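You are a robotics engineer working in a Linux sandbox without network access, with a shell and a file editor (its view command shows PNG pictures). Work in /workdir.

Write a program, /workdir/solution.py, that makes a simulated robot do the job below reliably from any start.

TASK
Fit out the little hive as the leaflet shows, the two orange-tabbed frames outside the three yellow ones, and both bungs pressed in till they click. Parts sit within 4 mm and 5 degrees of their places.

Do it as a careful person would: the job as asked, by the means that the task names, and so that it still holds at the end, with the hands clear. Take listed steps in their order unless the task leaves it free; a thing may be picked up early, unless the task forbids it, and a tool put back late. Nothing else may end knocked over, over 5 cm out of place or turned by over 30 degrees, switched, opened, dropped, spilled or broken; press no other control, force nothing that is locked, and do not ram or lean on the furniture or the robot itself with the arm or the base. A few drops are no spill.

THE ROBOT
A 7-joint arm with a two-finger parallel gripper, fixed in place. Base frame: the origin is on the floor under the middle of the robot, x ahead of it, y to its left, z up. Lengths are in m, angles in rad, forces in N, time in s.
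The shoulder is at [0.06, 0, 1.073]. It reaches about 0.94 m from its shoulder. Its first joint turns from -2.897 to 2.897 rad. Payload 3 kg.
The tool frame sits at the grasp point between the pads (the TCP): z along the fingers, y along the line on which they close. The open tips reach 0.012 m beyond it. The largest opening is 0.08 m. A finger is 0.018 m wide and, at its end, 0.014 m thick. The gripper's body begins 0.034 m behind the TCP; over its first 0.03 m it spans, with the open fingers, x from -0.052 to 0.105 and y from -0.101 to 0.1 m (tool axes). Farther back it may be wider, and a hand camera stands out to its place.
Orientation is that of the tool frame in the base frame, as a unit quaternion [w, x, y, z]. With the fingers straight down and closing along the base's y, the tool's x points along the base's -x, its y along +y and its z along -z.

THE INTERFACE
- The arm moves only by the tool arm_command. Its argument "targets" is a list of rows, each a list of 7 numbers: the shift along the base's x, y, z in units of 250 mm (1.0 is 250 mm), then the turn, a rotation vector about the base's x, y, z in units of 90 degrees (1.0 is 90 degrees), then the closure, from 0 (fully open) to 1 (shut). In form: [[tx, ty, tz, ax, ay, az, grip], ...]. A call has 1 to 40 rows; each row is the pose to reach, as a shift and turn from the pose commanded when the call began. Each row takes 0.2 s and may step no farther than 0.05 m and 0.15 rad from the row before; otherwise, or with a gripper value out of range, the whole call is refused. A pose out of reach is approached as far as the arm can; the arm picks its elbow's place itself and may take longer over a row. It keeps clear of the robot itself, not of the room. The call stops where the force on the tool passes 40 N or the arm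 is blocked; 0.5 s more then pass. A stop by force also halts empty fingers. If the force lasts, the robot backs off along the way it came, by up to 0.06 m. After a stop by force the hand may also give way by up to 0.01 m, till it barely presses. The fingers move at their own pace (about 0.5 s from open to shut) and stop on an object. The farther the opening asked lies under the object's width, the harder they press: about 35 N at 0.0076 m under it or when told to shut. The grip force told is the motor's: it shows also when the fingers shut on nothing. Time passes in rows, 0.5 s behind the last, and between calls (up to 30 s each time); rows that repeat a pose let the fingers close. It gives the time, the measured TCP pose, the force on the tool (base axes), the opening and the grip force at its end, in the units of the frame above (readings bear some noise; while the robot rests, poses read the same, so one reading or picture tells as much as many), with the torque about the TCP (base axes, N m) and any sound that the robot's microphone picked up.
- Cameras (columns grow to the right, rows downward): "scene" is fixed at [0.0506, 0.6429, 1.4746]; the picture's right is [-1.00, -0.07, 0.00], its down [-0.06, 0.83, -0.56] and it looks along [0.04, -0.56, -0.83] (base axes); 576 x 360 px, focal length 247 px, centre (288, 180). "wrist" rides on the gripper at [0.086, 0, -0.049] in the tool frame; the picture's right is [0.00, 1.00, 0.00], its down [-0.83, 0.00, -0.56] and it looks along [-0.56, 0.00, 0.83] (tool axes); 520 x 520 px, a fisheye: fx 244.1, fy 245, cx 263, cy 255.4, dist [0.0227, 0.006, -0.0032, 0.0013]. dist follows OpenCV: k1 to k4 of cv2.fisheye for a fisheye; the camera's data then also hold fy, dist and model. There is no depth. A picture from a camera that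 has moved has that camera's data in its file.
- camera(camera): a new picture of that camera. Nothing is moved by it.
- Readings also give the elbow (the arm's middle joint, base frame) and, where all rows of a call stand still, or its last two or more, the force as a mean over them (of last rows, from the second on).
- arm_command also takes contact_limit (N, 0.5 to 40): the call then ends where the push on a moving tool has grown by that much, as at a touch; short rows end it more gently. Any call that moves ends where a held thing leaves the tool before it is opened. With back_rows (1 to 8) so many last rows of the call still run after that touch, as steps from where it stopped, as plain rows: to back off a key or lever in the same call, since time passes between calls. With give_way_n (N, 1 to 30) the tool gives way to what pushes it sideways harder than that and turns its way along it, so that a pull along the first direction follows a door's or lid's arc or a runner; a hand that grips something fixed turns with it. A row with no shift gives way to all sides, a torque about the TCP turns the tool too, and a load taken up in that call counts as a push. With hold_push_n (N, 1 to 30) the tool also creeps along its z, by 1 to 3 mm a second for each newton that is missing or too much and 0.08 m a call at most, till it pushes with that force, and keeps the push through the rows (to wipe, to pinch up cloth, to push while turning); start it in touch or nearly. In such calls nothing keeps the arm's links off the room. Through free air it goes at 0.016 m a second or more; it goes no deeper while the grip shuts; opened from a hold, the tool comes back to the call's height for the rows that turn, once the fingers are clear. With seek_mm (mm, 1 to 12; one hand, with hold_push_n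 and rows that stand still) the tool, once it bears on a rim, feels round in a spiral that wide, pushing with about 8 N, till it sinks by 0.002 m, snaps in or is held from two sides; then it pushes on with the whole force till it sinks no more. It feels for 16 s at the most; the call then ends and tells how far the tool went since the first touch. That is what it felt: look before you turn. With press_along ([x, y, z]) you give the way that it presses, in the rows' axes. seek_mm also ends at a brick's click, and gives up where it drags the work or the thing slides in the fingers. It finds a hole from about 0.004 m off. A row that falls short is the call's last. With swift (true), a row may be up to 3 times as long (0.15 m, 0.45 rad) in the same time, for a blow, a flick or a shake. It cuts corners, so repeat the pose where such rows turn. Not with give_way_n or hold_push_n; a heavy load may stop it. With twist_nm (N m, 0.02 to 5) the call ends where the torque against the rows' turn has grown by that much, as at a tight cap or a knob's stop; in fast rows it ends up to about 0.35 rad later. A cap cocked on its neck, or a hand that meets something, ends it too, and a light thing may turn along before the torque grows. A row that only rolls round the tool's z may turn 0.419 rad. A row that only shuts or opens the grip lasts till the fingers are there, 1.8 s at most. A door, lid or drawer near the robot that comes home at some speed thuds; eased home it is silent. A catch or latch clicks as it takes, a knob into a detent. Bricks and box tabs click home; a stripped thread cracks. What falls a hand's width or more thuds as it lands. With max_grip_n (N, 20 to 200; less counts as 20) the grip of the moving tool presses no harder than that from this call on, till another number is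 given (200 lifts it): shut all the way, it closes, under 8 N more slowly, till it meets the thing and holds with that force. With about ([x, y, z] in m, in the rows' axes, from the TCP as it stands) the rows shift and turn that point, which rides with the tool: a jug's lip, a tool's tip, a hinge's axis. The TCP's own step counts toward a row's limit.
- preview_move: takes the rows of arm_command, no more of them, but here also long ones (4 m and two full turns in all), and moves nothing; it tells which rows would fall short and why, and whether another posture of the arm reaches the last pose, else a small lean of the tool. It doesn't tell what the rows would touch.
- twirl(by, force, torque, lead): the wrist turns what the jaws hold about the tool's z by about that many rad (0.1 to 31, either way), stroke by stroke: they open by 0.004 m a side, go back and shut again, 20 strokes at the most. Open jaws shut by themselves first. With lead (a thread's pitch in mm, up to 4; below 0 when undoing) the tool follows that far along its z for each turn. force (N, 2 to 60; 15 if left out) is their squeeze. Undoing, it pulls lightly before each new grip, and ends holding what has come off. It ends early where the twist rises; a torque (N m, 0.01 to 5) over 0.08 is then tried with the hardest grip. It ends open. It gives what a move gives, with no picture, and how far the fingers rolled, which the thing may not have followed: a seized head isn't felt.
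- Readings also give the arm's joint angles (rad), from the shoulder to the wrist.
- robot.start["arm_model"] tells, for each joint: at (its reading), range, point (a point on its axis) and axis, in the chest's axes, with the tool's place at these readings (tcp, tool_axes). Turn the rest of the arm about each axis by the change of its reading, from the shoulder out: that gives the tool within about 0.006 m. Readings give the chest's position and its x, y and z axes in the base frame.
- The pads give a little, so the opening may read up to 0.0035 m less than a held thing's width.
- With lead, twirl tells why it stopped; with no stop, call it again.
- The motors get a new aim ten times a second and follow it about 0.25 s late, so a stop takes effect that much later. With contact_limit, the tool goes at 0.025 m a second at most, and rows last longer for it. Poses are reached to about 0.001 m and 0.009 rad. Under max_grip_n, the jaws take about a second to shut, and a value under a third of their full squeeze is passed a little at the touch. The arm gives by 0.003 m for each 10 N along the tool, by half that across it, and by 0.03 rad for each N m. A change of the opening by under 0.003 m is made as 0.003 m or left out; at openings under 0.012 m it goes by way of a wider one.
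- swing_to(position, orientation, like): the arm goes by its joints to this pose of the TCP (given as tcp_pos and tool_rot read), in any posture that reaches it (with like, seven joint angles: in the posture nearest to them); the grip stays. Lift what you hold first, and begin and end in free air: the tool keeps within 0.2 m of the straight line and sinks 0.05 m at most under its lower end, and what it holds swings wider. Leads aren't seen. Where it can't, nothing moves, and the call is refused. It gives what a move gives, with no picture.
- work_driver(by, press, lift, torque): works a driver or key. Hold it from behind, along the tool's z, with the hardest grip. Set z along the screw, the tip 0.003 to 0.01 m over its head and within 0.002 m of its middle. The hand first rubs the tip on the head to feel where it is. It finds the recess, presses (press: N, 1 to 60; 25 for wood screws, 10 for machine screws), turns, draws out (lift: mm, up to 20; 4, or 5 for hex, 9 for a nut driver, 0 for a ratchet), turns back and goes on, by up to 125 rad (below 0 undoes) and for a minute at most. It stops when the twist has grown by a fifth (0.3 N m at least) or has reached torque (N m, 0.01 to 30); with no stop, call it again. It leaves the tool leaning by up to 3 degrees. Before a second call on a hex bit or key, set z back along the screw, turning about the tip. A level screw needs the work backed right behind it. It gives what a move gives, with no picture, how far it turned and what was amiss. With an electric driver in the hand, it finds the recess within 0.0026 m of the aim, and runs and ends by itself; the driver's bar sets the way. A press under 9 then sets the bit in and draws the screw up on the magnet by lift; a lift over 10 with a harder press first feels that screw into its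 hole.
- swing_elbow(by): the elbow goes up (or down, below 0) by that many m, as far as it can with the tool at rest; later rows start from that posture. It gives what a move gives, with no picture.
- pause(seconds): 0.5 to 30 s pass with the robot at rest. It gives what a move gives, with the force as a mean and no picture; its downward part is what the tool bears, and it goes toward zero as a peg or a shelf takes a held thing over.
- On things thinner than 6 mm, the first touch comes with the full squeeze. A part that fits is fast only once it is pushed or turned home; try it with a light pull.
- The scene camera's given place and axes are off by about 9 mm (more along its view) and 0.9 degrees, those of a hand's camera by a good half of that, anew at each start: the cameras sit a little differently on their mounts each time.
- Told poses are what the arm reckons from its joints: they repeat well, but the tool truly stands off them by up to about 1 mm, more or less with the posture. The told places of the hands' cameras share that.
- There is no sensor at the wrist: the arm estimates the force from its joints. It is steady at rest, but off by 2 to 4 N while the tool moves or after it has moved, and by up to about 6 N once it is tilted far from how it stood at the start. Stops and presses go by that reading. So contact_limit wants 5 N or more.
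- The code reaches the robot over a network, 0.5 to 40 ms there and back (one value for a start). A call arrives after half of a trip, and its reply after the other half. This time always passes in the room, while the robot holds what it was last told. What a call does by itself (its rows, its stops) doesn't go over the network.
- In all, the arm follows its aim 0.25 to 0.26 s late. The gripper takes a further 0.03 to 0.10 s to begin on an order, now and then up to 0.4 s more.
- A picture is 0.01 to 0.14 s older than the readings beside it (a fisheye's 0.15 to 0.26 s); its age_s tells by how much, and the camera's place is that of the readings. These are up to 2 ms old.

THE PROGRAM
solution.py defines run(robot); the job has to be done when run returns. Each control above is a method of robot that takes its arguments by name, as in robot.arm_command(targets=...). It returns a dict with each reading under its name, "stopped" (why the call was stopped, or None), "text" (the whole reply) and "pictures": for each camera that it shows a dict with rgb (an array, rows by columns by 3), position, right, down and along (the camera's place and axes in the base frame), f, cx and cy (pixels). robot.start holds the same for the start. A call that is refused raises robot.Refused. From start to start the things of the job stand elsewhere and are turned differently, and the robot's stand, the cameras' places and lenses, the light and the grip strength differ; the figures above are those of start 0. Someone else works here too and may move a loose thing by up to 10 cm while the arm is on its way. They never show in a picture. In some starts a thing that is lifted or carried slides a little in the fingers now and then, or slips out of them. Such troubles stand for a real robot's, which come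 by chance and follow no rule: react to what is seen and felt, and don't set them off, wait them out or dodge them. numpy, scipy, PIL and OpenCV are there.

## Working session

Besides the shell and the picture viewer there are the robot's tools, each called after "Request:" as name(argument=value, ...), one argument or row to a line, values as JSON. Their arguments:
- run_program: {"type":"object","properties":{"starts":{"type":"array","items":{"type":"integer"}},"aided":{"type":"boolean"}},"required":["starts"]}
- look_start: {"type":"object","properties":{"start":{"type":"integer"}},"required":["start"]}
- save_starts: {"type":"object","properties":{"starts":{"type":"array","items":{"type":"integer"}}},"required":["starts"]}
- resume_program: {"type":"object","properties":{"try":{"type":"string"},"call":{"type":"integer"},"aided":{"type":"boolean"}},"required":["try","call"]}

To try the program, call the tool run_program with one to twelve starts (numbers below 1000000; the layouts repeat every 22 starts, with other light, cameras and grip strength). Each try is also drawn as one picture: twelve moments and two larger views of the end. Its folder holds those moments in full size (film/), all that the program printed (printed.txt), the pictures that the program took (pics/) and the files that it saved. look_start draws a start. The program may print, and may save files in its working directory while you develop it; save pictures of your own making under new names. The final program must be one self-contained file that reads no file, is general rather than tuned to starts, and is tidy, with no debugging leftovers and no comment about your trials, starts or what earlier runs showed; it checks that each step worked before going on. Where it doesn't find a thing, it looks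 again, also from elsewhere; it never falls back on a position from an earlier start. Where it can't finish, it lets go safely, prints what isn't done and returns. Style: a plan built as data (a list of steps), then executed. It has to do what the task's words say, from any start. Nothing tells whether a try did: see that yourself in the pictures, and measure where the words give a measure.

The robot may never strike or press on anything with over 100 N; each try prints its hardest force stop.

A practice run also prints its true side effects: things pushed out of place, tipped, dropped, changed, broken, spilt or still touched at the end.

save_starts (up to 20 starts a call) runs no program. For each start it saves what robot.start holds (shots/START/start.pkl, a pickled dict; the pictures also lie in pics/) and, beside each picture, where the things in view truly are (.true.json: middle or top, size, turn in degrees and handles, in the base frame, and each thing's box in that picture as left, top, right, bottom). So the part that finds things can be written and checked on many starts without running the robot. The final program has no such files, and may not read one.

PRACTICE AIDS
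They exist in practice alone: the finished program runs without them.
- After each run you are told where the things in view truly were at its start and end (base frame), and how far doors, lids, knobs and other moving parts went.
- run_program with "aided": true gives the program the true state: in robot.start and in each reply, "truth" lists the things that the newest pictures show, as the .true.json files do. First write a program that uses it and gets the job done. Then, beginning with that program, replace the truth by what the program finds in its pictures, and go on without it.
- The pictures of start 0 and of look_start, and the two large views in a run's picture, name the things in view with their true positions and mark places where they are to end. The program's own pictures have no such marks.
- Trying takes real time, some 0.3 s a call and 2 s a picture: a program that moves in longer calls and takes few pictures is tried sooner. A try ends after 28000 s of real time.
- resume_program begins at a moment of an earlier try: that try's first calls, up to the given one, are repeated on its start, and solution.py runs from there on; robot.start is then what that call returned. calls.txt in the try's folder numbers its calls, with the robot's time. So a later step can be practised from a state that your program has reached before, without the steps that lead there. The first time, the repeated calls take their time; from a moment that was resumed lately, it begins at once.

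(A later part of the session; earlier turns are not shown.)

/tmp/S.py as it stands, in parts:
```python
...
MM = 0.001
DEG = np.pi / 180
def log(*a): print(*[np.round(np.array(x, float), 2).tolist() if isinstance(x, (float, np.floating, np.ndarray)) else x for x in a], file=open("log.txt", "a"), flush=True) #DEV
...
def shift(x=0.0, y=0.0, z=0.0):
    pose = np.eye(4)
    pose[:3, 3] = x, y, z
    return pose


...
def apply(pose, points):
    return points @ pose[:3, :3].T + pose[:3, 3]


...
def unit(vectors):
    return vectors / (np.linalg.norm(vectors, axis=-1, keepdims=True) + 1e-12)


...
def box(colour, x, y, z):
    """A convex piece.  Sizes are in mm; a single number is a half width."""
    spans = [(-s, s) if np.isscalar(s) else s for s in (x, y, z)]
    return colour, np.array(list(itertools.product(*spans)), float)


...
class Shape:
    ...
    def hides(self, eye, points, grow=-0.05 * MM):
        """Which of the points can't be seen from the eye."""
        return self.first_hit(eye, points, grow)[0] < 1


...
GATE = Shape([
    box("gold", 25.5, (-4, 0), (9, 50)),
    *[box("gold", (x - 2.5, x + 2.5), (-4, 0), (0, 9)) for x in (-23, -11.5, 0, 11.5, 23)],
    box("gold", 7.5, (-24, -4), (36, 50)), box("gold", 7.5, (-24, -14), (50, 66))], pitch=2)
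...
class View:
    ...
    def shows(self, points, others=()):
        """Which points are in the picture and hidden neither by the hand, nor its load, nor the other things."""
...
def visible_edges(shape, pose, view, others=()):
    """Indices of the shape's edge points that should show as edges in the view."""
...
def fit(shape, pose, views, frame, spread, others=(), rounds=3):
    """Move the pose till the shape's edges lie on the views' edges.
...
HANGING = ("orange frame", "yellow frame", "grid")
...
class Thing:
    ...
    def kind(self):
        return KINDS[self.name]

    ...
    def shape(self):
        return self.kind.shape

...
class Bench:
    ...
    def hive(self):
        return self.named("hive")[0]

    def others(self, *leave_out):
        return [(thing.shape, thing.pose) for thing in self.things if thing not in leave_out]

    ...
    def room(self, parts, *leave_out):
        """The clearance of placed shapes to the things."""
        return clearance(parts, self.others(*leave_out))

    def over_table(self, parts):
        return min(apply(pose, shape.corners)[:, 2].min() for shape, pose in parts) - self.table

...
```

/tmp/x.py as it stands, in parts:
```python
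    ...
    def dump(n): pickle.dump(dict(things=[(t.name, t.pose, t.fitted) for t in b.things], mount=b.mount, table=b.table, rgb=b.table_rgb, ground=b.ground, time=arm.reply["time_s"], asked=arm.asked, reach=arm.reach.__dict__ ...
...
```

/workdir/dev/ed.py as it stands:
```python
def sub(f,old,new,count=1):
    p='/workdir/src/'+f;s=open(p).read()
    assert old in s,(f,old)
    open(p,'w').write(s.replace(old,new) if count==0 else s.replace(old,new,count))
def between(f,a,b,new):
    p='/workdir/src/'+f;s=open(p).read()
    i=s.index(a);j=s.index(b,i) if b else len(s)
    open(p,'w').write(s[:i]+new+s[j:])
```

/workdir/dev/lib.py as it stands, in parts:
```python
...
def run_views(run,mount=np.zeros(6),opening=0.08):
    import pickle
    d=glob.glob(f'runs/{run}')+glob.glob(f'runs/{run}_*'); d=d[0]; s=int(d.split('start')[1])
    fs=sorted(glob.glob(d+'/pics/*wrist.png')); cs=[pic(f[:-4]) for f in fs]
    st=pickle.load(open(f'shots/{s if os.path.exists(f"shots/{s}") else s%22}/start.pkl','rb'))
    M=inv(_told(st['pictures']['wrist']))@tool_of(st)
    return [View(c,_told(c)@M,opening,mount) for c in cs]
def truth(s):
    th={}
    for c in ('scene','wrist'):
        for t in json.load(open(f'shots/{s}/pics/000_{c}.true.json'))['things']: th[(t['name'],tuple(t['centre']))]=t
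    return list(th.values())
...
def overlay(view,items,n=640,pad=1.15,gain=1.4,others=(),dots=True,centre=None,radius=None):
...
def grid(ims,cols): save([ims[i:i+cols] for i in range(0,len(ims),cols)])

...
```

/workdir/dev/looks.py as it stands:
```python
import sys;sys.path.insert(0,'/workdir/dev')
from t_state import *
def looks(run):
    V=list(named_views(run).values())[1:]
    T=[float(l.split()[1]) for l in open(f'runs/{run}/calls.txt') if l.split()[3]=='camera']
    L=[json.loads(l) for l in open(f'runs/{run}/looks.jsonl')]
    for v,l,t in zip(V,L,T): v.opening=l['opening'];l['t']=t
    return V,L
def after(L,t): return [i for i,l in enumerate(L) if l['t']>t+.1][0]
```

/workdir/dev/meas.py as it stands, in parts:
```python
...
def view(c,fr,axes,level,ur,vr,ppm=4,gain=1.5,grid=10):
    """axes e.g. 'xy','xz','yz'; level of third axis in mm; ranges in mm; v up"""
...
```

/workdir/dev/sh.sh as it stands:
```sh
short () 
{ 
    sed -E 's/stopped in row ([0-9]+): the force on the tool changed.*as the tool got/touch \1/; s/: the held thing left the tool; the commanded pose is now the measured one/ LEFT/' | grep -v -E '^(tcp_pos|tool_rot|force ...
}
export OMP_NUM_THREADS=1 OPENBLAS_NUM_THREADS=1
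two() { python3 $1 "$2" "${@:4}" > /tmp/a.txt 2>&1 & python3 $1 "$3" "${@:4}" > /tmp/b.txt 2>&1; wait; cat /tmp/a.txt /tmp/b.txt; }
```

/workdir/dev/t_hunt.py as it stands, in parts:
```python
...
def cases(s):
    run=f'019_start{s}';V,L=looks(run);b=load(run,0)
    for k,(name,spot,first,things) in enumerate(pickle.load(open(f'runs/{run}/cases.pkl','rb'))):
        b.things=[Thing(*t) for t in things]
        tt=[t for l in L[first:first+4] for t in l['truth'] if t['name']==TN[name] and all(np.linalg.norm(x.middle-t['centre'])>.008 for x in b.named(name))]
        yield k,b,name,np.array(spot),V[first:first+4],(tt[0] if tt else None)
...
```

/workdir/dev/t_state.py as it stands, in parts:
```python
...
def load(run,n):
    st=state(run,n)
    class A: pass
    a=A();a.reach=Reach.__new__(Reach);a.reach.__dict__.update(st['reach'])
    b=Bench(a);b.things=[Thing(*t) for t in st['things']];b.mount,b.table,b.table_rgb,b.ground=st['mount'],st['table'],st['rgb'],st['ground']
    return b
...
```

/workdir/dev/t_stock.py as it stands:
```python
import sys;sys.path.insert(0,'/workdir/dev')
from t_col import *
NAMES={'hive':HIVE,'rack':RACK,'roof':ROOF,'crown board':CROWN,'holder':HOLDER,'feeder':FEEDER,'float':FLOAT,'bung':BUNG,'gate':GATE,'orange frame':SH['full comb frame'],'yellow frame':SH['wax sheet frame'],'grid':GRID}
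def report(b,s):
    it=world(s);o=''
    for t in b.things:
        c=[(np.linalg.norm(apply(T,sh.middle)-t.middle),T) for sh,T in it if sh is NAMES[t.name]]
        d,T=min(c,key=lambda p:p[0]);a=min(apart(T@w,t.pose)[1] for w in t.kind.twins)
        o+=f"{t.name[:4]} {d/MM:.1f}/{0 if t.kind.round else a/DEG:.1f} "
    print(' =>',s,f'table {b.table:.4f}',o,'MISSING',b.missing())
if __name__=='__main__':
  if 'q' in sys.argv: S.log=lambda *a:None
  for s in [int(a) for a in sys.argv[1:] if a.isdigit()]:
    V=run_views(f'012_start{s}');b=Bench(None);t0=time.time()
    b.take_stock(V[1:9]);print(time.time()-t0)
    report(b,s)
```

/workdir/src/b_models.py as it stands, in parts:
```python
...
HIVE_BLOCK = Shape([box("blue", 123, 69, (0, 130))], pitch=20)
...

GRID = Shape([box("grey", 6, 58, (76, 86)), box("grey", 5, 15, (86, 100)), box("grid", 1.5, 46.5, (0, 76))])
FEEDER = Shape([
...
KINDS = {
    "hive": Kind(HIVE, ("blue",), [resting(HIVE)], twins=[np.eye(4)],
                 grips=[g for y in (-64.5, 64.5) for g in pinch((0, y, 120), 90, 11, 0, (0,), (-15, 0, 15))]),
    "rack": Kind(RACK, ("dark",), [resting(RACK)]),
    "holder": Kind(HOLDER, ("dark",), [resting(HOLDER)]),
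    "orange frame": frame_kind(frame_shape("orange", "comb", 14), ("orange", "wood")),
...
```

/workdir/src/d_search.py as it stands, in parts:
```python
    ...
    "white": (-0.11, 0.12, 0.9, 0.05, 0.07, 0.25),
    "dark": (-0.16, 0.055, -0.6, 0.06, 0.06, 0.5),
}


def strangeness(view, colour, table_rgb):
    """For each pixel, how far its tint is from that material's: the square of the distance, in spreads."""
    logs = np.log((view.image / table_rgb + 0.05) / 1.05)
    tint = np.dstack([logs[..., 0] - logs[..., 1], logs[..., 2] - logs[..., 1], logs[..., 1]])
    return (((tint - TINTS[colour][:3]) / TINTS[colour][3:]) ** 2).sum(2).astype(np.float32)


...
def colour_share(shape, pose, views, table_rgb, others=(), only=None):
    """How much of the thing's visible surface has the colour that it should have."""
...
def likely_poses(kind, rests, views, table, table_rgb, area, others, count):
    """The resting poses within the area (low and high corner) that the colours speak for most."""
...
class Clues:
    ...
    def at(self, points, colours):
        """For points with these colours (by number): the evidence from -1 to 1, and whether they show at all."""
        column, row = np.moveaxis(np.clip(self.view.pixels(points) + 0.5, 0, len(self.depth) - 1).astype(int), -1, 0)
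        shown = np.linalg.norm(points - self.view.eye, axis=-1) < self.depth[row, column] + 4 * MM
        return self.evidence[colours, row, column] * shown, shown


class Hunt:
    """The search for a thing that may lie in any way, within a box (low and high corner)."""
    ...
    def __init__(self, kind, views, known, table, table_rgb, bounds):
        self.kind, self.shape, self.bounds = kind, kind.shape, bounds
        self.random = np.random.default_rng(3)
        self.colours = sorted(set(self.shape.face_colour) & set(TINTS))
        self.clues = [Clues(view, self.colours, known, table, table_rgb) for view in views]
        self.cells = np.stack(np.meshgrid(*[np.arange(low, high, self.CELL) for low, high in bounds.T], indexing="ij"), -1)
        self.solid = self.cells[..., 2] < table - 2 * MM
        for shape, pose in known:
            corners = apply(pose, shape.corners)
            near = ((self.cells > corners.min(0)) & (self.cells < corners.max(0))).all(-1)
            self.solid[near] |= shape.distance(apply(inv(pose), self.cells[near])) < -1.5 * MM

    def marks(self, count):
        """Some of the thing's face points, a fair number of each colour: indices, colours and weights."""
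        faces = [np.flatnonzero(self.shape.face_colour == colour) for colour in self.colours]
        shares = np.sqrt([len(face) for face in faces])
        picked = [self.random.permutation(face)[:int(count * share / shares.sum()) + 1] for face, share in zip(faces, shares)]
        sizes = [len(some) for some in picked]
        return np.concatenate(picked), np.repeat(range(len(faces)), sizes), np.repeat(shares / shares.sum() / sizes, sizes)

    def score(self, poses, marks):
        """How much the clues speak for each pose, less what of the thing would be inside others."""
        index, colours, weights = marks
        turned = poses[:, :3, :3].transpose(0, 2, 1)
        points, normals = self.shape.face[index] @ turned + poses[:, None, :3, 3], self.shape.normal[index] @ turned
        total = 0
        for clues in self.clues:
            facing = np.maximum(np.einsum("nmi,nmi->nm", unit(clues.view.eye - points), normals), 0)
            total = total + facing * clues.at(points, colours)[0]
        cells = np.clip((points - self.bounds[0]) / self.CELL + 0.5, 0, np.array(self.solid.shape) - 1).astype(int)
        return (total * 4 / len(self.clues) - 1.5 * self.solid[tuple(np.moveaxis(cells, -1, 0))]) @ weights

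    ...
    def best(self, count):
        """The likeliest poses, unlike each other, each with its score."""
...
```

View /workdir/dev/m.png

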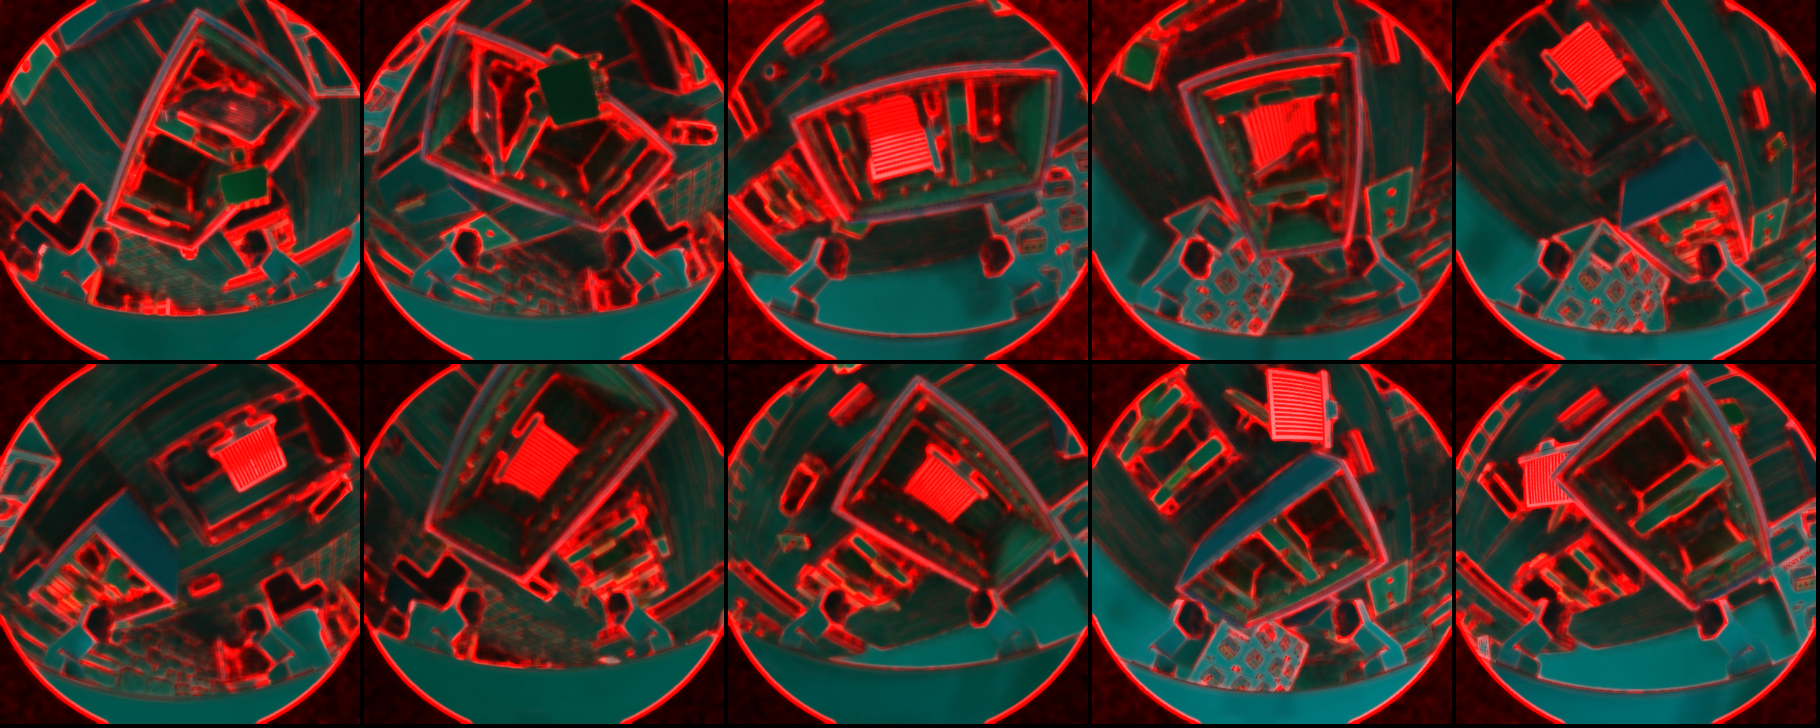

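```bash
cd /workdir; . dev/sh.sh; cat > /tmp/e.py <<'E'
import sys;sys.path.insert(0,'/workdir/dev')
from ed import *
sub('b_models.py','box("grid", 1.5, 46.5, (0, 76))','box("stripes", 1.5, 46.5, (0, 76))')
sub('d_search.py','''    "dark": (-0.16, 0.055, -0.6, 0.06, 0.06, 0.5),
''','''    "dark": (-0.16, 0.055, -0.6, 0.06, 0.06, 0.5),
    "stripes": (0.0, 0.0, 0.0, 0.03, 0.03, 0.3),
''')
sub('d_search.py','''    logs = np.log((view.image / table_rgb + 0.05) / 1.05)
''','''    if colour == "stripes":
        light = np.log(view.image.mean(2) + 8)
        ripple = np.clip(400 * np.abs(light - cv2.GaussianBlur(light, (0, 0), 2)), 0, 100)
        return np.float32((100 - cv2.medianBlur(np.uint8(ripple), 11)) / 15) ** 2
    logs = np.log((view.image / table_rgb + 0.05) / 1.05)
''')
sub('d_search.py','''        self.cells = np.stack(np.meshgrid(''','''        self.ways = unit(self.random.normal(size=(250, 3)))
        self.exposed = np.array([np.maximum(self.shape.normal @ way, 0)
                                 * ~self.shape.hides(self.shape.middle + 0.3 * way, self.shape.face + 0.5 * MM * way)
                                 for way in self.ways])
        self.cells = np.stack(np.meshgrid(''')
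sub('d_search.py','''        turned = poses[:, :3, :3].transpose(0, 2, 1)
        points, normals = self.shape.face[index] @ turned + poses[:, None, :3, 3], self.shape.normal[index] @ turned
        total = 0
        for clues in self.clues:
            facing = np.maximum(np.einsum("nmi,nmi->nm", unit(clues.view.eye - points), normals), 0)
            total = total + facing * clues.at(points, colours)[0]
''','''        points = self.shape.face[index] @ poses[:, :3, :3].transpose(0, 2, 1) + poses[:, None, :3, 3]
        total, exposed = 0, self.exposed[:, index]
        for clues in self.clues:
            eye = np.einsum("nij,ni->nj", poses[:, :3, :3], clues.view.eye - poses[:, :3, 3]) - self.shape.middle
            total = total + exposed[(eye @ self.ways.T).argmax(1)] * clues.at(points, colours)[0]
''')
E
python3 /tmp/e.py; cat > dev/t_hunt2.py <<'E'
import sys;sys.path.insert(0,'/workdir/dev')
from t_hunt import *
for s in eval(sys.argv[1]):
    for k,b,name,spot,views,t in cases(s):
        if len(sys.argv)>2 and name not in sys.argv[2] or not t: continue
        t0=time.time();kind=KINDS[name];others=b.others()
        bounds=np.array([[*(spot[:2]-.22),b.table-.008],[*(spot[:2]+.22),b.table+.2]])
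        H=Hunt(kind,views,others,b.table,b.table_rgb,bounds)
        C=[('H',p) for _,p in H.best(14)]
        C+=[('L',p) for p in likely_poses(kind,kind.rests+kind.fallen,views,b.table,b.table_rgb,bounds[:,:2],[(HIVE_BLOCK,b.hive.pose)],6)]
        if name in HANGING: C+=[('S',b.hive.pose@at(x,0,26-6*(name=='grid'))) for x in (-93,-64,-35,-6,23,47.5,83)]
        out=[];M=H.marks(600)
        for w,p in C:
            p2,e=fit(kind.shape,p,views,p@shift(*kind.shape.middle),[6*DEG,6*DEG,6*DEG*(not kind.round),4*MM,4*MM,4*MM],others,4)
            n=sum(len(visible_edges(kind.shape,p2,v,others)) for v in views)/len(kind.shape.edge)/len(views)
            d=np.linalg.norm(apply(p2,kind.shape.middle)-t['centre'])/MM;a=abs(np.arccos(p2[2,2])/DEG-t['tilt'])
            out.append(dict(w=w,s=H.score(p2[None],M)[0],e=e,n=n,c=colour_share(kind.shape,p2,views,b.table_rgb,others),room=b.room([(kind.shape,p2)])/MM,low=b.over_table([(kind.shape,p2)])/MM,d=d,a=a,ok=d<5 and a<7,p=p2))
        pickle.dump(out,open(f'/tmp/c_{s}_{k}_{name[:4]}.pkl','wb'))
        out.sort(key=lambda o:-o['e']**2*o['s'])
        f=lambda o:f"{o['w']} s{o['s']:.2f} e{o['e']:.2f} n{o['n']:.2f} c{o['c']:.2f} r{o['room']:.0f} d{o['d']:.0f} a{o['a']:.0f}"
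        ok=[o for o in out if o['ok']];no=[o for o in out if not o['ok']]
        print(s,k,name[:6],t['tilt'],'OK ' if out[0]['ok'] else 'BAD',f(ok[0]) if ok else '--','|',f(no[0]),flush=True)
E
time two dev/t_hunt2.py '[1,2,3,9,13]' '[4,5,6,16,17]'
```

```text
1 0 yellow 116 OK  H s0.47 e0.60 n0.48 c0.96 r-2 d2 a2 | H s0.24 e0.36 n0.47 c0.74 r-5 d10 a21
1 1 gate 90 OK  H s0.99 e0.73 n0.61 c0.89 r15 d2 a0 | L s0.78 e0.49 n0.59 c0.82 r15 d10 a24
1 2 float 90 OK  H s0.31 e0.70 n0.21 c0.51 r3 d3 a0 | L s0.26 e0.60 n0.18 c0.59 r4 d33 a10
1 3 feeder 0 OK  H s0.44 e0.68 n0.52 c0.88 r15 d3 a1 | H s0.42 e0.54 n0.51 c0.87 r15 d2 a8
1 4 grid 0 OK  S s0.16 e0.59 n0.46 c0.35 r-1 d2 a1 | H s0.31 e0.38 n0.33 c0.37 r15 d279 a61
1 5 roof 31 BAD -- | H s0.21 e0.31 n0.07 c0.60 r15 d234 a34
2 0 yellow 58 OK  H s0.56 e0.68 n0.47 c0.87 r-0 d1 a0 | H s0.39 e0.25 n0.49 c0.66 r-3 d3 a45
2 1 float 0 BAD -- | H s0.24 e0.36 n0.18 c0.46 r15 d321 a56
2 2 gate 96 OK  H s1.03 e0.68 n0.52 c0.97 r-1 d1 a1 | H s0.83 e0.51 n0.62 c0.89 r-0 d21 a1
2 3 bung 0 OK  H s0.55 e0.70 n0.13 c0.94 r15 d1 a2 | H s0.50 e0.54 n0.13 c0.87 r15 d5 a22
2 4 grid 133 BAD -- | H s0.38 e0.33 n0.35 c0.39 r15 d294 a12
2 5 crown  14 OK  H s1.24 e0.83 n0.48 c0.84 r0 d0 a0 | H s1.12 e0.87 n0.30 c0.88 r0 d21 a152
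3 0 orange 88 OK  L s1.16 e0.75 n0.45 c0.94 r-3 d1 a2 | H s0.98 e0.53 n0.47 c0.87 r-4 d13 a1
3 1 bung 90 BAD -- | H s0.50 e0.35 n0.16 c0.48 r15 d249 a48
3 2 grid 87 OK  L s0.26 e0.72 n0.21 c0.85 r8 d3 a4 | H s0.25 e0.37 n0.49 c0.10 r-2 d393 a8
3 3 float 49 BAD -- | H s0.77 e0.48 n0.26 c0.81 r15 d207 a18
9 0 yellow 0 OK  H s0.34 e0.44 n0.43 c0.79 r-1 d2 a0 | H s0.28 e0.33 n0.39 c0.71 r-4 d6 a8
9 1 gate 90 BAD -- | H s0.64 e0.27 n0.53 c0.76 r15 d207 a9
9 2 float 0 BAD -- | H s0.13 e0.34 n0.16 c0.36 r15 d255 a61
9 3 grid 98 BAD -- | H s0.44 e0.49 n0.36 c0.52 r-5 d17 a52
9 4 feeder 90 OK  H s0.21 e0.63 n0.18 c0.92 r4 d1 a1 | H s0.16 e0.46 n0.22 c0.78 r-1 d16 a0
9 5 crown  0 BAD H s0.93 e0.74 n0.46 c0.86 r0 d1 a0 | H s1.01 e0.80 n0.28 c0.87 r0 d20 a180
13 0 yellow 0 OK  S s0.15 e0.60 n0.28 c0.86 r-1 d2 a0 | H s0.19 e0.31 n0.24 c0.44 r15 d322 a42
13 1 gate 95 OK  H s0.89 e0.69 n0.53 c0.82 r-1 d1 a0 | H s0.65 e0.42 n0.57 c0.77 r-1 d18 a6
13 2 float 0 OK  L s1.14 e0.72 n0.34 c0.94 r15 d2 a0 | H s0.89 e0.79 n0.23 c0.95 r15 d36 a178
13 3 bung 53 OK  H s0.75 e0.66 n0.18 c0.96 r-1 d1 a0 | H s0.72 e0.49 n0.18 c0.95 r-0 d2 a27
13 4 feeder 0 BAD -- | H s0.48 e0.43 n0.46 c0.89 r-4 d2 a12
13 5 crown  29 OK  H s1.28 e0.80 n0.44 c0.75 r-1 d1 a0 | H s1.04 e0.66 n0.24 c0.80 r-1 d33 a122
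4 0 orange 80 OK  H s0.54 e0.58 n0.47 c0.93 r-2 d1 a1 | H s0.39 e0.25 n0.40 c0.70 r-6 d6 a31
4 1 bung 180 BAD -- | H s0.24 e0.57 n0.14 c0.32 r15 d256 a61
4 2 float 0 OK  H s0.61 e0.74 n0.34 c0.86 r15 d2 a1 | H s0.86 e0.53 n0.34 c0.85 r15 d2 a17
4 3 grid 44 BAD -- | H s0.88 e0.42 n0.52 c0.81 r-3 d21 a4
5 0 yellow 0 BAD -- | H s0.08 e0.42 n0.36 c0.75 r-4 d5 a5
5 1 float 54 BAD -- | H s0.14 e0.41 n0.12 c0.30 r15 d228 a37
5 2 gate 90 OK  L s0.46 e0.77 n0.51 c0.67 r-3 d1 a0 | H s0.44 e0.43 n0.61 c0.61 r-2 d8 a34
5 3 grid 87 OK  H s1.14 e0.75 n0.51 c0.75 r15 d1 a1 | H s0.80 e0.45 n0.52 c0.65 r15 d6 a11
5 4 bung 0 OK  H s0.69 e0.71 n0.17 c0.92 r15 d1 a1 | H s0.68 e0.64 n0.17 c0.91 r15 d2 a9
5 5 crown  0 OK  H s0.73 e0.87 n0.48 c0.74 r15 d1 a0 | H s0.45 e0.85 n0.31 c0.76 r15 d21 a180
6 0 orange 79 OK  H s0.48 e0.52 n0.36 c0.91 r0 d1 a1 | H s0.37 e0.51 n0.34 c0.87 r1 d8 a0
6 1 grid 84 OK  H s0.90 e0.77 n0.42 c0.66 r-2 d3 a1 | H s0.76 e0.52 n0.43 c0.61 r-3 d12 a19
6 2 feeder 0 OK  H s0.48 e0.59 n0.56 c0.94 r15 d1 a1 | H s0.40 e0.44 n0.54 c0.91 r11 d2 a13
6 3 bung 0 OK  H s0.78 e0.70 n0.17 c0.98 r15 d1 a1 | H s0.76 e0.59 n0.18 c0.97 r15 d1 a16
6 4 crown  4 OK  H s1.42 e0.82 n0.47 c0.83 r-4 d1 a0 | H s1.33 e0.44 n0.47 c0.78 r-3 d21 a0
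16 0 yellow 87 OK  H s0.74 e0.70 n0.31 c0.95 r-1 d2 a2 | H s0.67 e0.55 n0.33 c0.88 r-0 d7 a1
16 1 bung 48 OK  H s0.28 e0.50 n0.19 c0.37 r-1 d1 a2 | H s0.28 e0.34 n0.19 c0.35 r-2 d4 a19
16 2 gate 61 OK  H s0.78 e0.71 n0.47 c0.94 r9 d1 a1 | H s0.69 e0.41 n0.44 c0.84 r3 d8 a27
16 3 float 110 OK  H s0.62 e0.75 n0.28 c0.83 r15 d1 a3 | H s0.52 e0.55 n0.29 c0.73 r-1 d35 a36
16 4 grid 109 OK  H s0.75 e0.74 n0.38 c0.88 r-2 d2 a3 | H s0.80 e0.49 n0.36 c0.84 r-1 d6 a3
17 0 yellow 0 OK  S s0.16 e0.67 n0.30 c0.69 r-1 d1 a1 | H s0.15 e0.37 n0.26 c0.30 r15 d267 a56
17 1 grid 0 OK  S s0.24 e0.63 n0.42 c0.41 r-1 d2 a0 | H s0.27 e0.38 n0.31 c0.41 r15 d291 a119
17 2 feeder 0 BAD -- | H s0.47 e0.49 n0.55 c0.90 r-1 d7 a1
17 3 float 0 OK  L s1.08 e0.72 n0.35 c0.89 r15 d1 a0 | H s0.89 e0.77 n0.22 c0.88 r15 d35 a178
17 4 bung 0 OK  H s0.76 e0.69 n0.17 c0.97 r15 d2 a0 | H s0.73 e0.65 n0.18 c0.95 r15 d4 a9
17 5 bung 0 OK  L s0.75 e0.72 n0.18 c0.96 r15 d1 a2 | L s0.75 e0.70 n0.18 c0.96 r15 d78 a1
real	3m1.678s
user	5m26.539s
sys	0m12.699s
```

```bash
cd /workdir; . dev/sh.sh; cat > /tmp/v.py <<'E'
import sys;sys.path.insert(0,'/workdir/dev')
from t_hunt import *
ims=[]
W=eval(sys.argv[1])
for s in dict.fromkeys(a for a,_ in W):
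    for k,b,name,spot,views,t in cases(s):
        if (s,k) not in W: continue
        print(s,k,name,t['tilt'],np.round(t['centre'],3),np.round(spot,3))
        c=np.array(t['centre'])
        vs=sorted(views,key=lambda v:-float(v.shows(c[None],b.others())[0])+np.linalg.norm(v.eye-c))[:2]
        for v in vs:
            im=overlay(v,[(KINDS[name].shape,shift(*c)@shift(*-KINDS[name].shape.middle))],n=220,radius=max(70,KINDS[name].shape.radius*1000),pad=1.3,gain=1.2,dots=False)
            cv2.putText(im,f'{s}_{k} {name}',(3,14),0,.5,(255,255,255));ims.append(im)
grid(ims,8)
E
python3 /tmp/v.py '[(1,5),(2,1),(3,1),(3,3),(9,1),(9,2),(13,4),(4,1),(5,0),(5,1),(17,2),(16,1)]'
```

```text
1 5 roof 31 [0.723 0.409 0.84 ] [0.721 0.299 0.928]
2 1 float 0 [0.845 0.196 0.777] [0.844 0.194 0.915]
3 1 bung 90 [0.676 0.121 0.769] [0.679 0.121 0.902]
3 3 float 49 [ 0.623 -0.142  0.788] [ 0.683 -0.063  0.914]
9 1 gate 90 [0.696 0.25  0.768] [0.745 0.273 0.903]
9 2 float 0 [0.714 0.39  0.777] [0.714 0.39  0.914]
13 4 feeder 0 [0.765 0.158 0.834] [0.763 0.158 0.916]
4 1 bung 180 [0.725 0.118 0.765] [0.755 0.098 0.903]
5 0 yellow frame 0 [0.692 0.24  0.813] [0.692 0.276 0.938]
5 1 float 54 [0.673 0.212 0.858] [0.676 0.205 0.927]
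17 2 feeder 0 [0.731 0.076 0.897] [0.758 0.085 0.916]
16 1 bung 48 [0.712 0.185 0.768] [0.746 0.201 0.903]
```

View /workdir/dev/m.png

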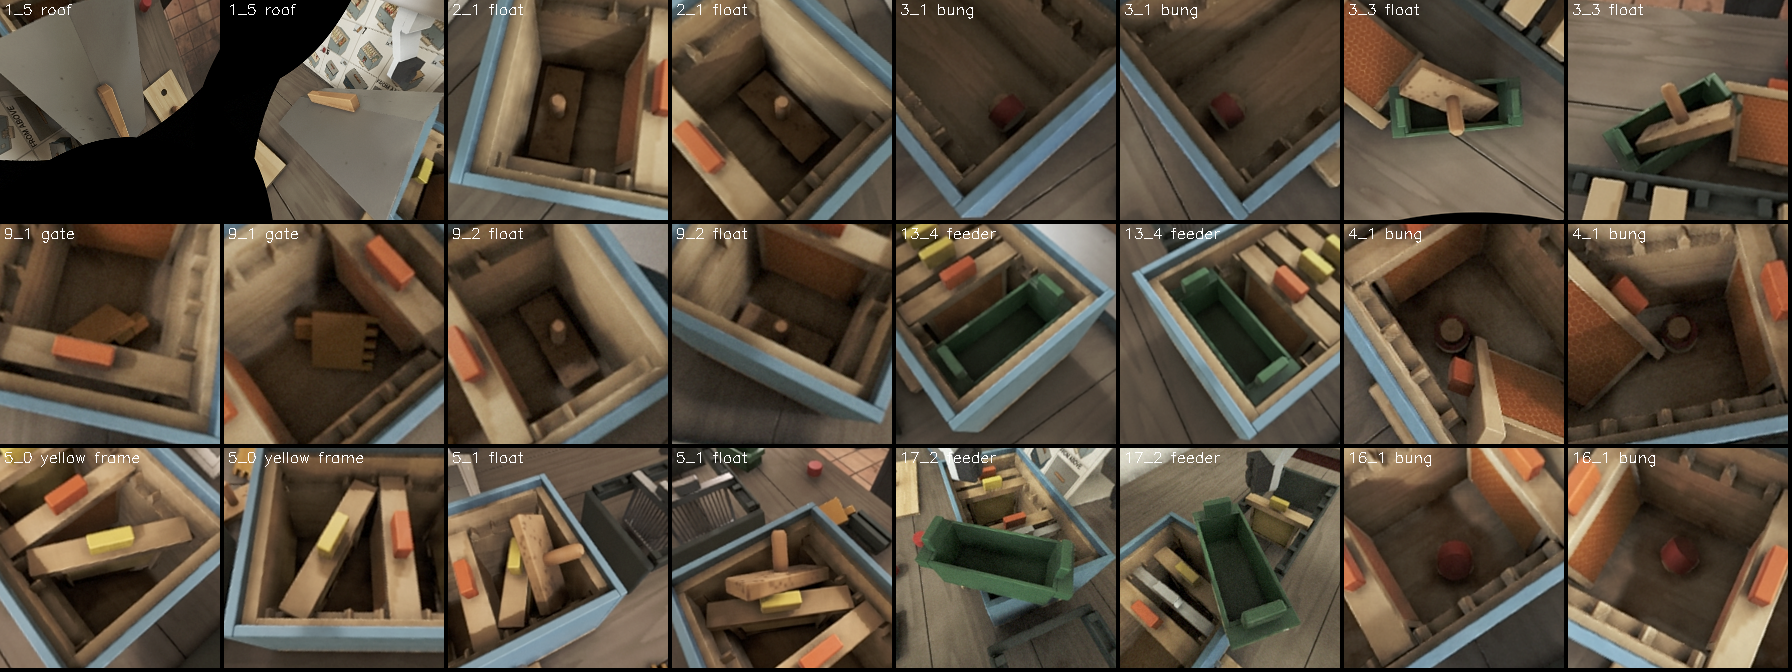

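```bash
cd /workdir; . dev/sh.sh; cat > /tmp/v.py <<'E'
import sys;sys.path.insert(0,'/workdir/dev')
from t_stock import *
for s in range(22):
    t=[t for t in truth(s) if 'gate' in t['name']]
    print(s,[(x['name'],x['centre'],x['tilt'],x['yaw']) for x in t if 'holder' not in x['name']][:1],end='\n')
ims=[]
for s in (7,21):
    V=run_views(f'012_start{s}')[1:9]
    t=[t for t in truth(s) if t['name']=='entrance gate'][0];c=np.array(t['centre'])
    vs=sorted(V,key=lambda v:-float(v.shows(c[None])[0])+np.linalg.norm(v.eye-c))[:3]
    for v in vs: ims.append(overlay(v,[(GATE,shift(*c)@shift(*-GATE.middle))],n=300,radius=60,dots=False))
grid(ims,6)
E
python3 /tmp/v.py
```

```text
0 [('entrance gate', [0.524, 0.234, 0.752], 90, 4.0)]
1 [('entrance gate', [0.557, 0.034, 0.752], 90, -26.0)]
2 [('entrance gate', [0.573, 0.249, 0.752], 90, 166.0)]
3 [('entrance gate', [0.539, 0.174, 0.752], 90, -11.0)]
4 [('entrance gate', [0.502, 0.275, 0.752], 90, 12.0)]
5 [('entrance gate', [0.517, 0.139, 0.749], 61, -112.0)]
6 [('entrance gate', [0.441, 0.146, 0.752], 90, -11.0)]
7 [('entrance gate', [0.488, 0.15, 0.768], 22, 84.0)]
8 [('entrance gate', [0.59, 0.131, 0.752], 90, -127.0)]
9 [('entrance gate', [0.51, 0.361, 0.752], 90, -47.0)]
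10 [('entrance gate', [0.432, 0.153, 0.752], 90, 123.0)]
11 [('entrance gate', [0.631, 0.057, 0.752], 90, -140.0)]
12 [('entrance gate', [0.492, 0.143, 0.749], 61, -2.0)]
13 [('entrance gate', [0.452, 0.159, 0.752], 90, 45.0)]
14 [('entrance gate', [0.55, -0.026, 0.752], 90, 55.0)]
15 [('entrance gate', [0.468, -0.129, 0.752], 90, 59.0)]
16 [('entrance gate', [0.453, 0.386, 0.752], 90, 61.0)]
17 [('entrance gate', [0.494, 0.072, 0.749], 61, 125.0)]
18 [('entrance gate', [0.515, -0.16, 0.752], 90, 168.0)]
19 [('entrance gate', [0.569, -0.071, 0.752], 90, 135.0)]
20 [('entrance gate', [0.384, 0.082, 0.752], 90, 29.0)]
21 [('entrance gate', [0.479, 0.237, 0.751], 65, -139.0)]
```

View /workdir/dev/m.png

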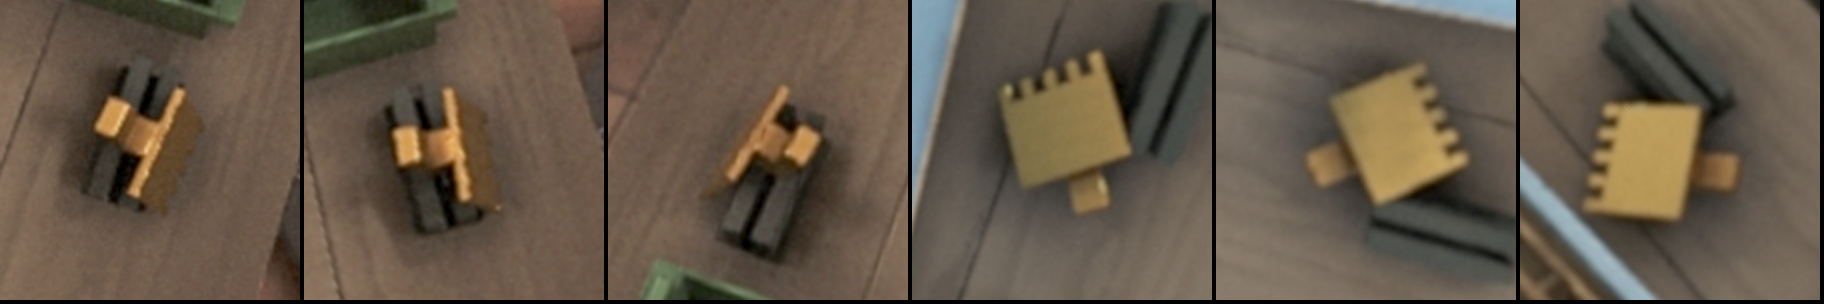

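```bash
cd /workdir; cat > /tmp/v.py <<'E'
import glob,pickle,numpy as np
C={f[7:-4]:pickle.load(open(f,'rb')) for f in sorted(glob.glob('/tmp/c_*.pkl'))}
C={k:v for k,v in C.items() if any(o['ok'] for o in v)}
rules={'e2s':lambda o:o['e']**2*o['s'],'ens':lambda o:max(o['e']-.3,0)*o['n']*o['s'],'ens.5':lambda o:max(o['e']-.3,0)*o['n']*max(o['s'],0)**.5,
'en':lambda o:max(o['e']-.3,0)*o['n'],'enc':lambda o:max(o['e']-.3,0)*o['n']*o['c'],'e35':lambda o:max(o['e']-.35,0)*o['n']*max(o['s'],0)**.5,'e2ns':lambda o:o['e']**3*o['n']*max(o['s'],0)**.5}
for n,r in rules.items():
    ratio={k:max(r(o) for o in v if o['ok'])/max(1e-6,max([r(o) for o in v if o['d']>8 or o['a']>25]+[0])) for k,v in C.items()}
    print(n,sum(x<1 for x in ratio.values()),[(k,round(x,2)) for k,x in sorted(ratio.items(),key=lambda p:p[1])[:7]])
E
python3 /tmp/v.py | sed 's/np.float64//g'
```

```text
e2s 1 [('9_5_crow', (0.8)), ('2_5_crow', (1.01)), ('13_2_floa', (1.04)), ('17_5_bung', (1.06)), ('17_3_floa', (1.08)), ('1_4_grid', (1.24)), ('4_2_floa', (1.56))]
ens 0 [('17_5_bung', (1.07)), ('9_5_crow', (1.36)), ('13_2_floa', (1.64)), ('2_5_crow', (1.67)), ('17_3_floa', (1.71)), ('17_4_bung', (1.75)), ('1_2_floa', (1.78))]
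ens.5 0 [('17_5_bung', (1.08)), ('9_5_crow', (1.42)), ('13_2_floa', (1.45)), ('17_3_floa', (1.55)), ('2_5_crow', (1.59)), ('1_2_floa', (1.64)), ('2_2_gate', (1.66))]
en 0 [('17_5_bung', (1.08)), ('13_2_floa', (1.29)), ('17_3_floa', (1.41)), ('4_2_floa', (1.47)), ('9_5_crow', (1.48)), ('2_2_gate', (1.49)), ('1_2_floa', (1.5))]
enc 0 [('17_5_bung', (1.08)), ('13_2_floa', (1.27)), ('1_2_floa', (1.32)), ('17_3_floa', (1.43)), ('9_5_crow', (1.45)), ('2_5_crow', (1.47)), ('4_2_floa', (1.54))]
e35 0 [('17_5_bung', (1.09)), ('9_5_crow', (1.4)), ('13_2_floa', (1.42)), ('17_3_floa', (1.53)), ('2_5_crow', (1.58)), ('1_2_floa', (1.71)), ('4_2_floa', (1.74))]
e2ns 0 [('17_5_bung', (1.12)), ('13_2_floa', (1.27)), ('9_5_crow', (1.29)), ('17_3_floa', (1.43)), ('2_5_crow', (1.49)), ('4_2_floa', (1.87)), ('1_2_floa', (1.93))]
```

```bash
cd /workdir; . dev/sh.sh; cp -r src /tmp/src_before; time two dev/t_route.py '[0,1,2,3,4,5,6,7,8,9,10]' '[11,12,13,14,15,16,17,18,19,20,21]' | tee /tmp/route_before.txt
```

```text
 0 fe15>15 fl15>15 GA[15>14 256] ga56>2 fall17 bu15>15 bu15>15 RO[30>30 119] ro0>0  9s
 1 GA[45>16 127] ga56>2 fall17 HIVE@9 64mm 70deg (41s) bu15>15 bu15>15 ro20>20  49s
 2 fl15>15 GA[15>14 34] ga56>2 fall17 RO[21>21 70] ro10>10  8s
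 3 GA[0>0 60] GA[15>14 30] ga56>2 fall17 ro20>20  12s
 4 fl15>15 GA[15>14 22] ga56>3 fall17 bu15>15 RO[13>13 58] ro0>0  9s
 5 fl15>15 GA[1>1 43] ga56>2 fall17 RO[31>31 121] ro10>10  12s
 6 GA[15>14 239] ga56>2 fall17 ro10>10  8s
 7 ga27>7 fall0 ro30>30  4s
 8 or15>15 FL[30>30 287] fl0>0 GA[15>14 99] ga56>2 fall17 ro40>40  17s
 9 GA[15>14 60] ga56>2 fall17 bu15>15 RO[30>30 153] ro0>0  10s
10 fl15>15 GA[15>14 167] ga56>2 fall17 RO[13>13 61] ro0>0  9s
11 or15>15 gr15>15 HIVE@6 48mm 15deg (3s) fe15>15 fl15>15 GA[15>14 53] ga56>2 fall17 cr15>15 BU[30>30 110] bu0>0 bu15>15 RO[24>24 89] ro10>10  15s
12 fe15>15 HIVE@8 39mm 0deg (3s) ga56>2 fall17 bu15>15 RO[31>31 104] ro0>0  8s
13 GA[0>29 251] ga56>2 fall17 cr15>15  19s
14 or15>15 ye15>15 GA[15>14 63] ga56>2 fall17 RO[31>31 131] ro0>0  9s
15 GA[15>14 53] ga56>3 fall17 bu15>15 bu15>15 ro20>20  8s
16 GA[15>14 412] ga56>2 fall17 RO[21>21 74] ro0>0  9s
17 GA[1>1 169] ga56>2 fall17 RO[30>30 112] ro0>0  10s
18 GA[15>14 46] ga56>2 fall17 RO[31>31 82] ro10>10  10s
19 GA[15>15 65] GA[30>1 69] ga56>2 fall17 ro30>30  14s
20 GA[15>14 115] ga56>2 fall17 cr15>15 bu15>15 bu15>15 RO[21>21 80] ro20>20  10s
21 GA[30>26 317] ga56>3 fall17 ro20>20  8s
real	2m28.059s
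user	4m21.462s
sys	0m0.298s
```

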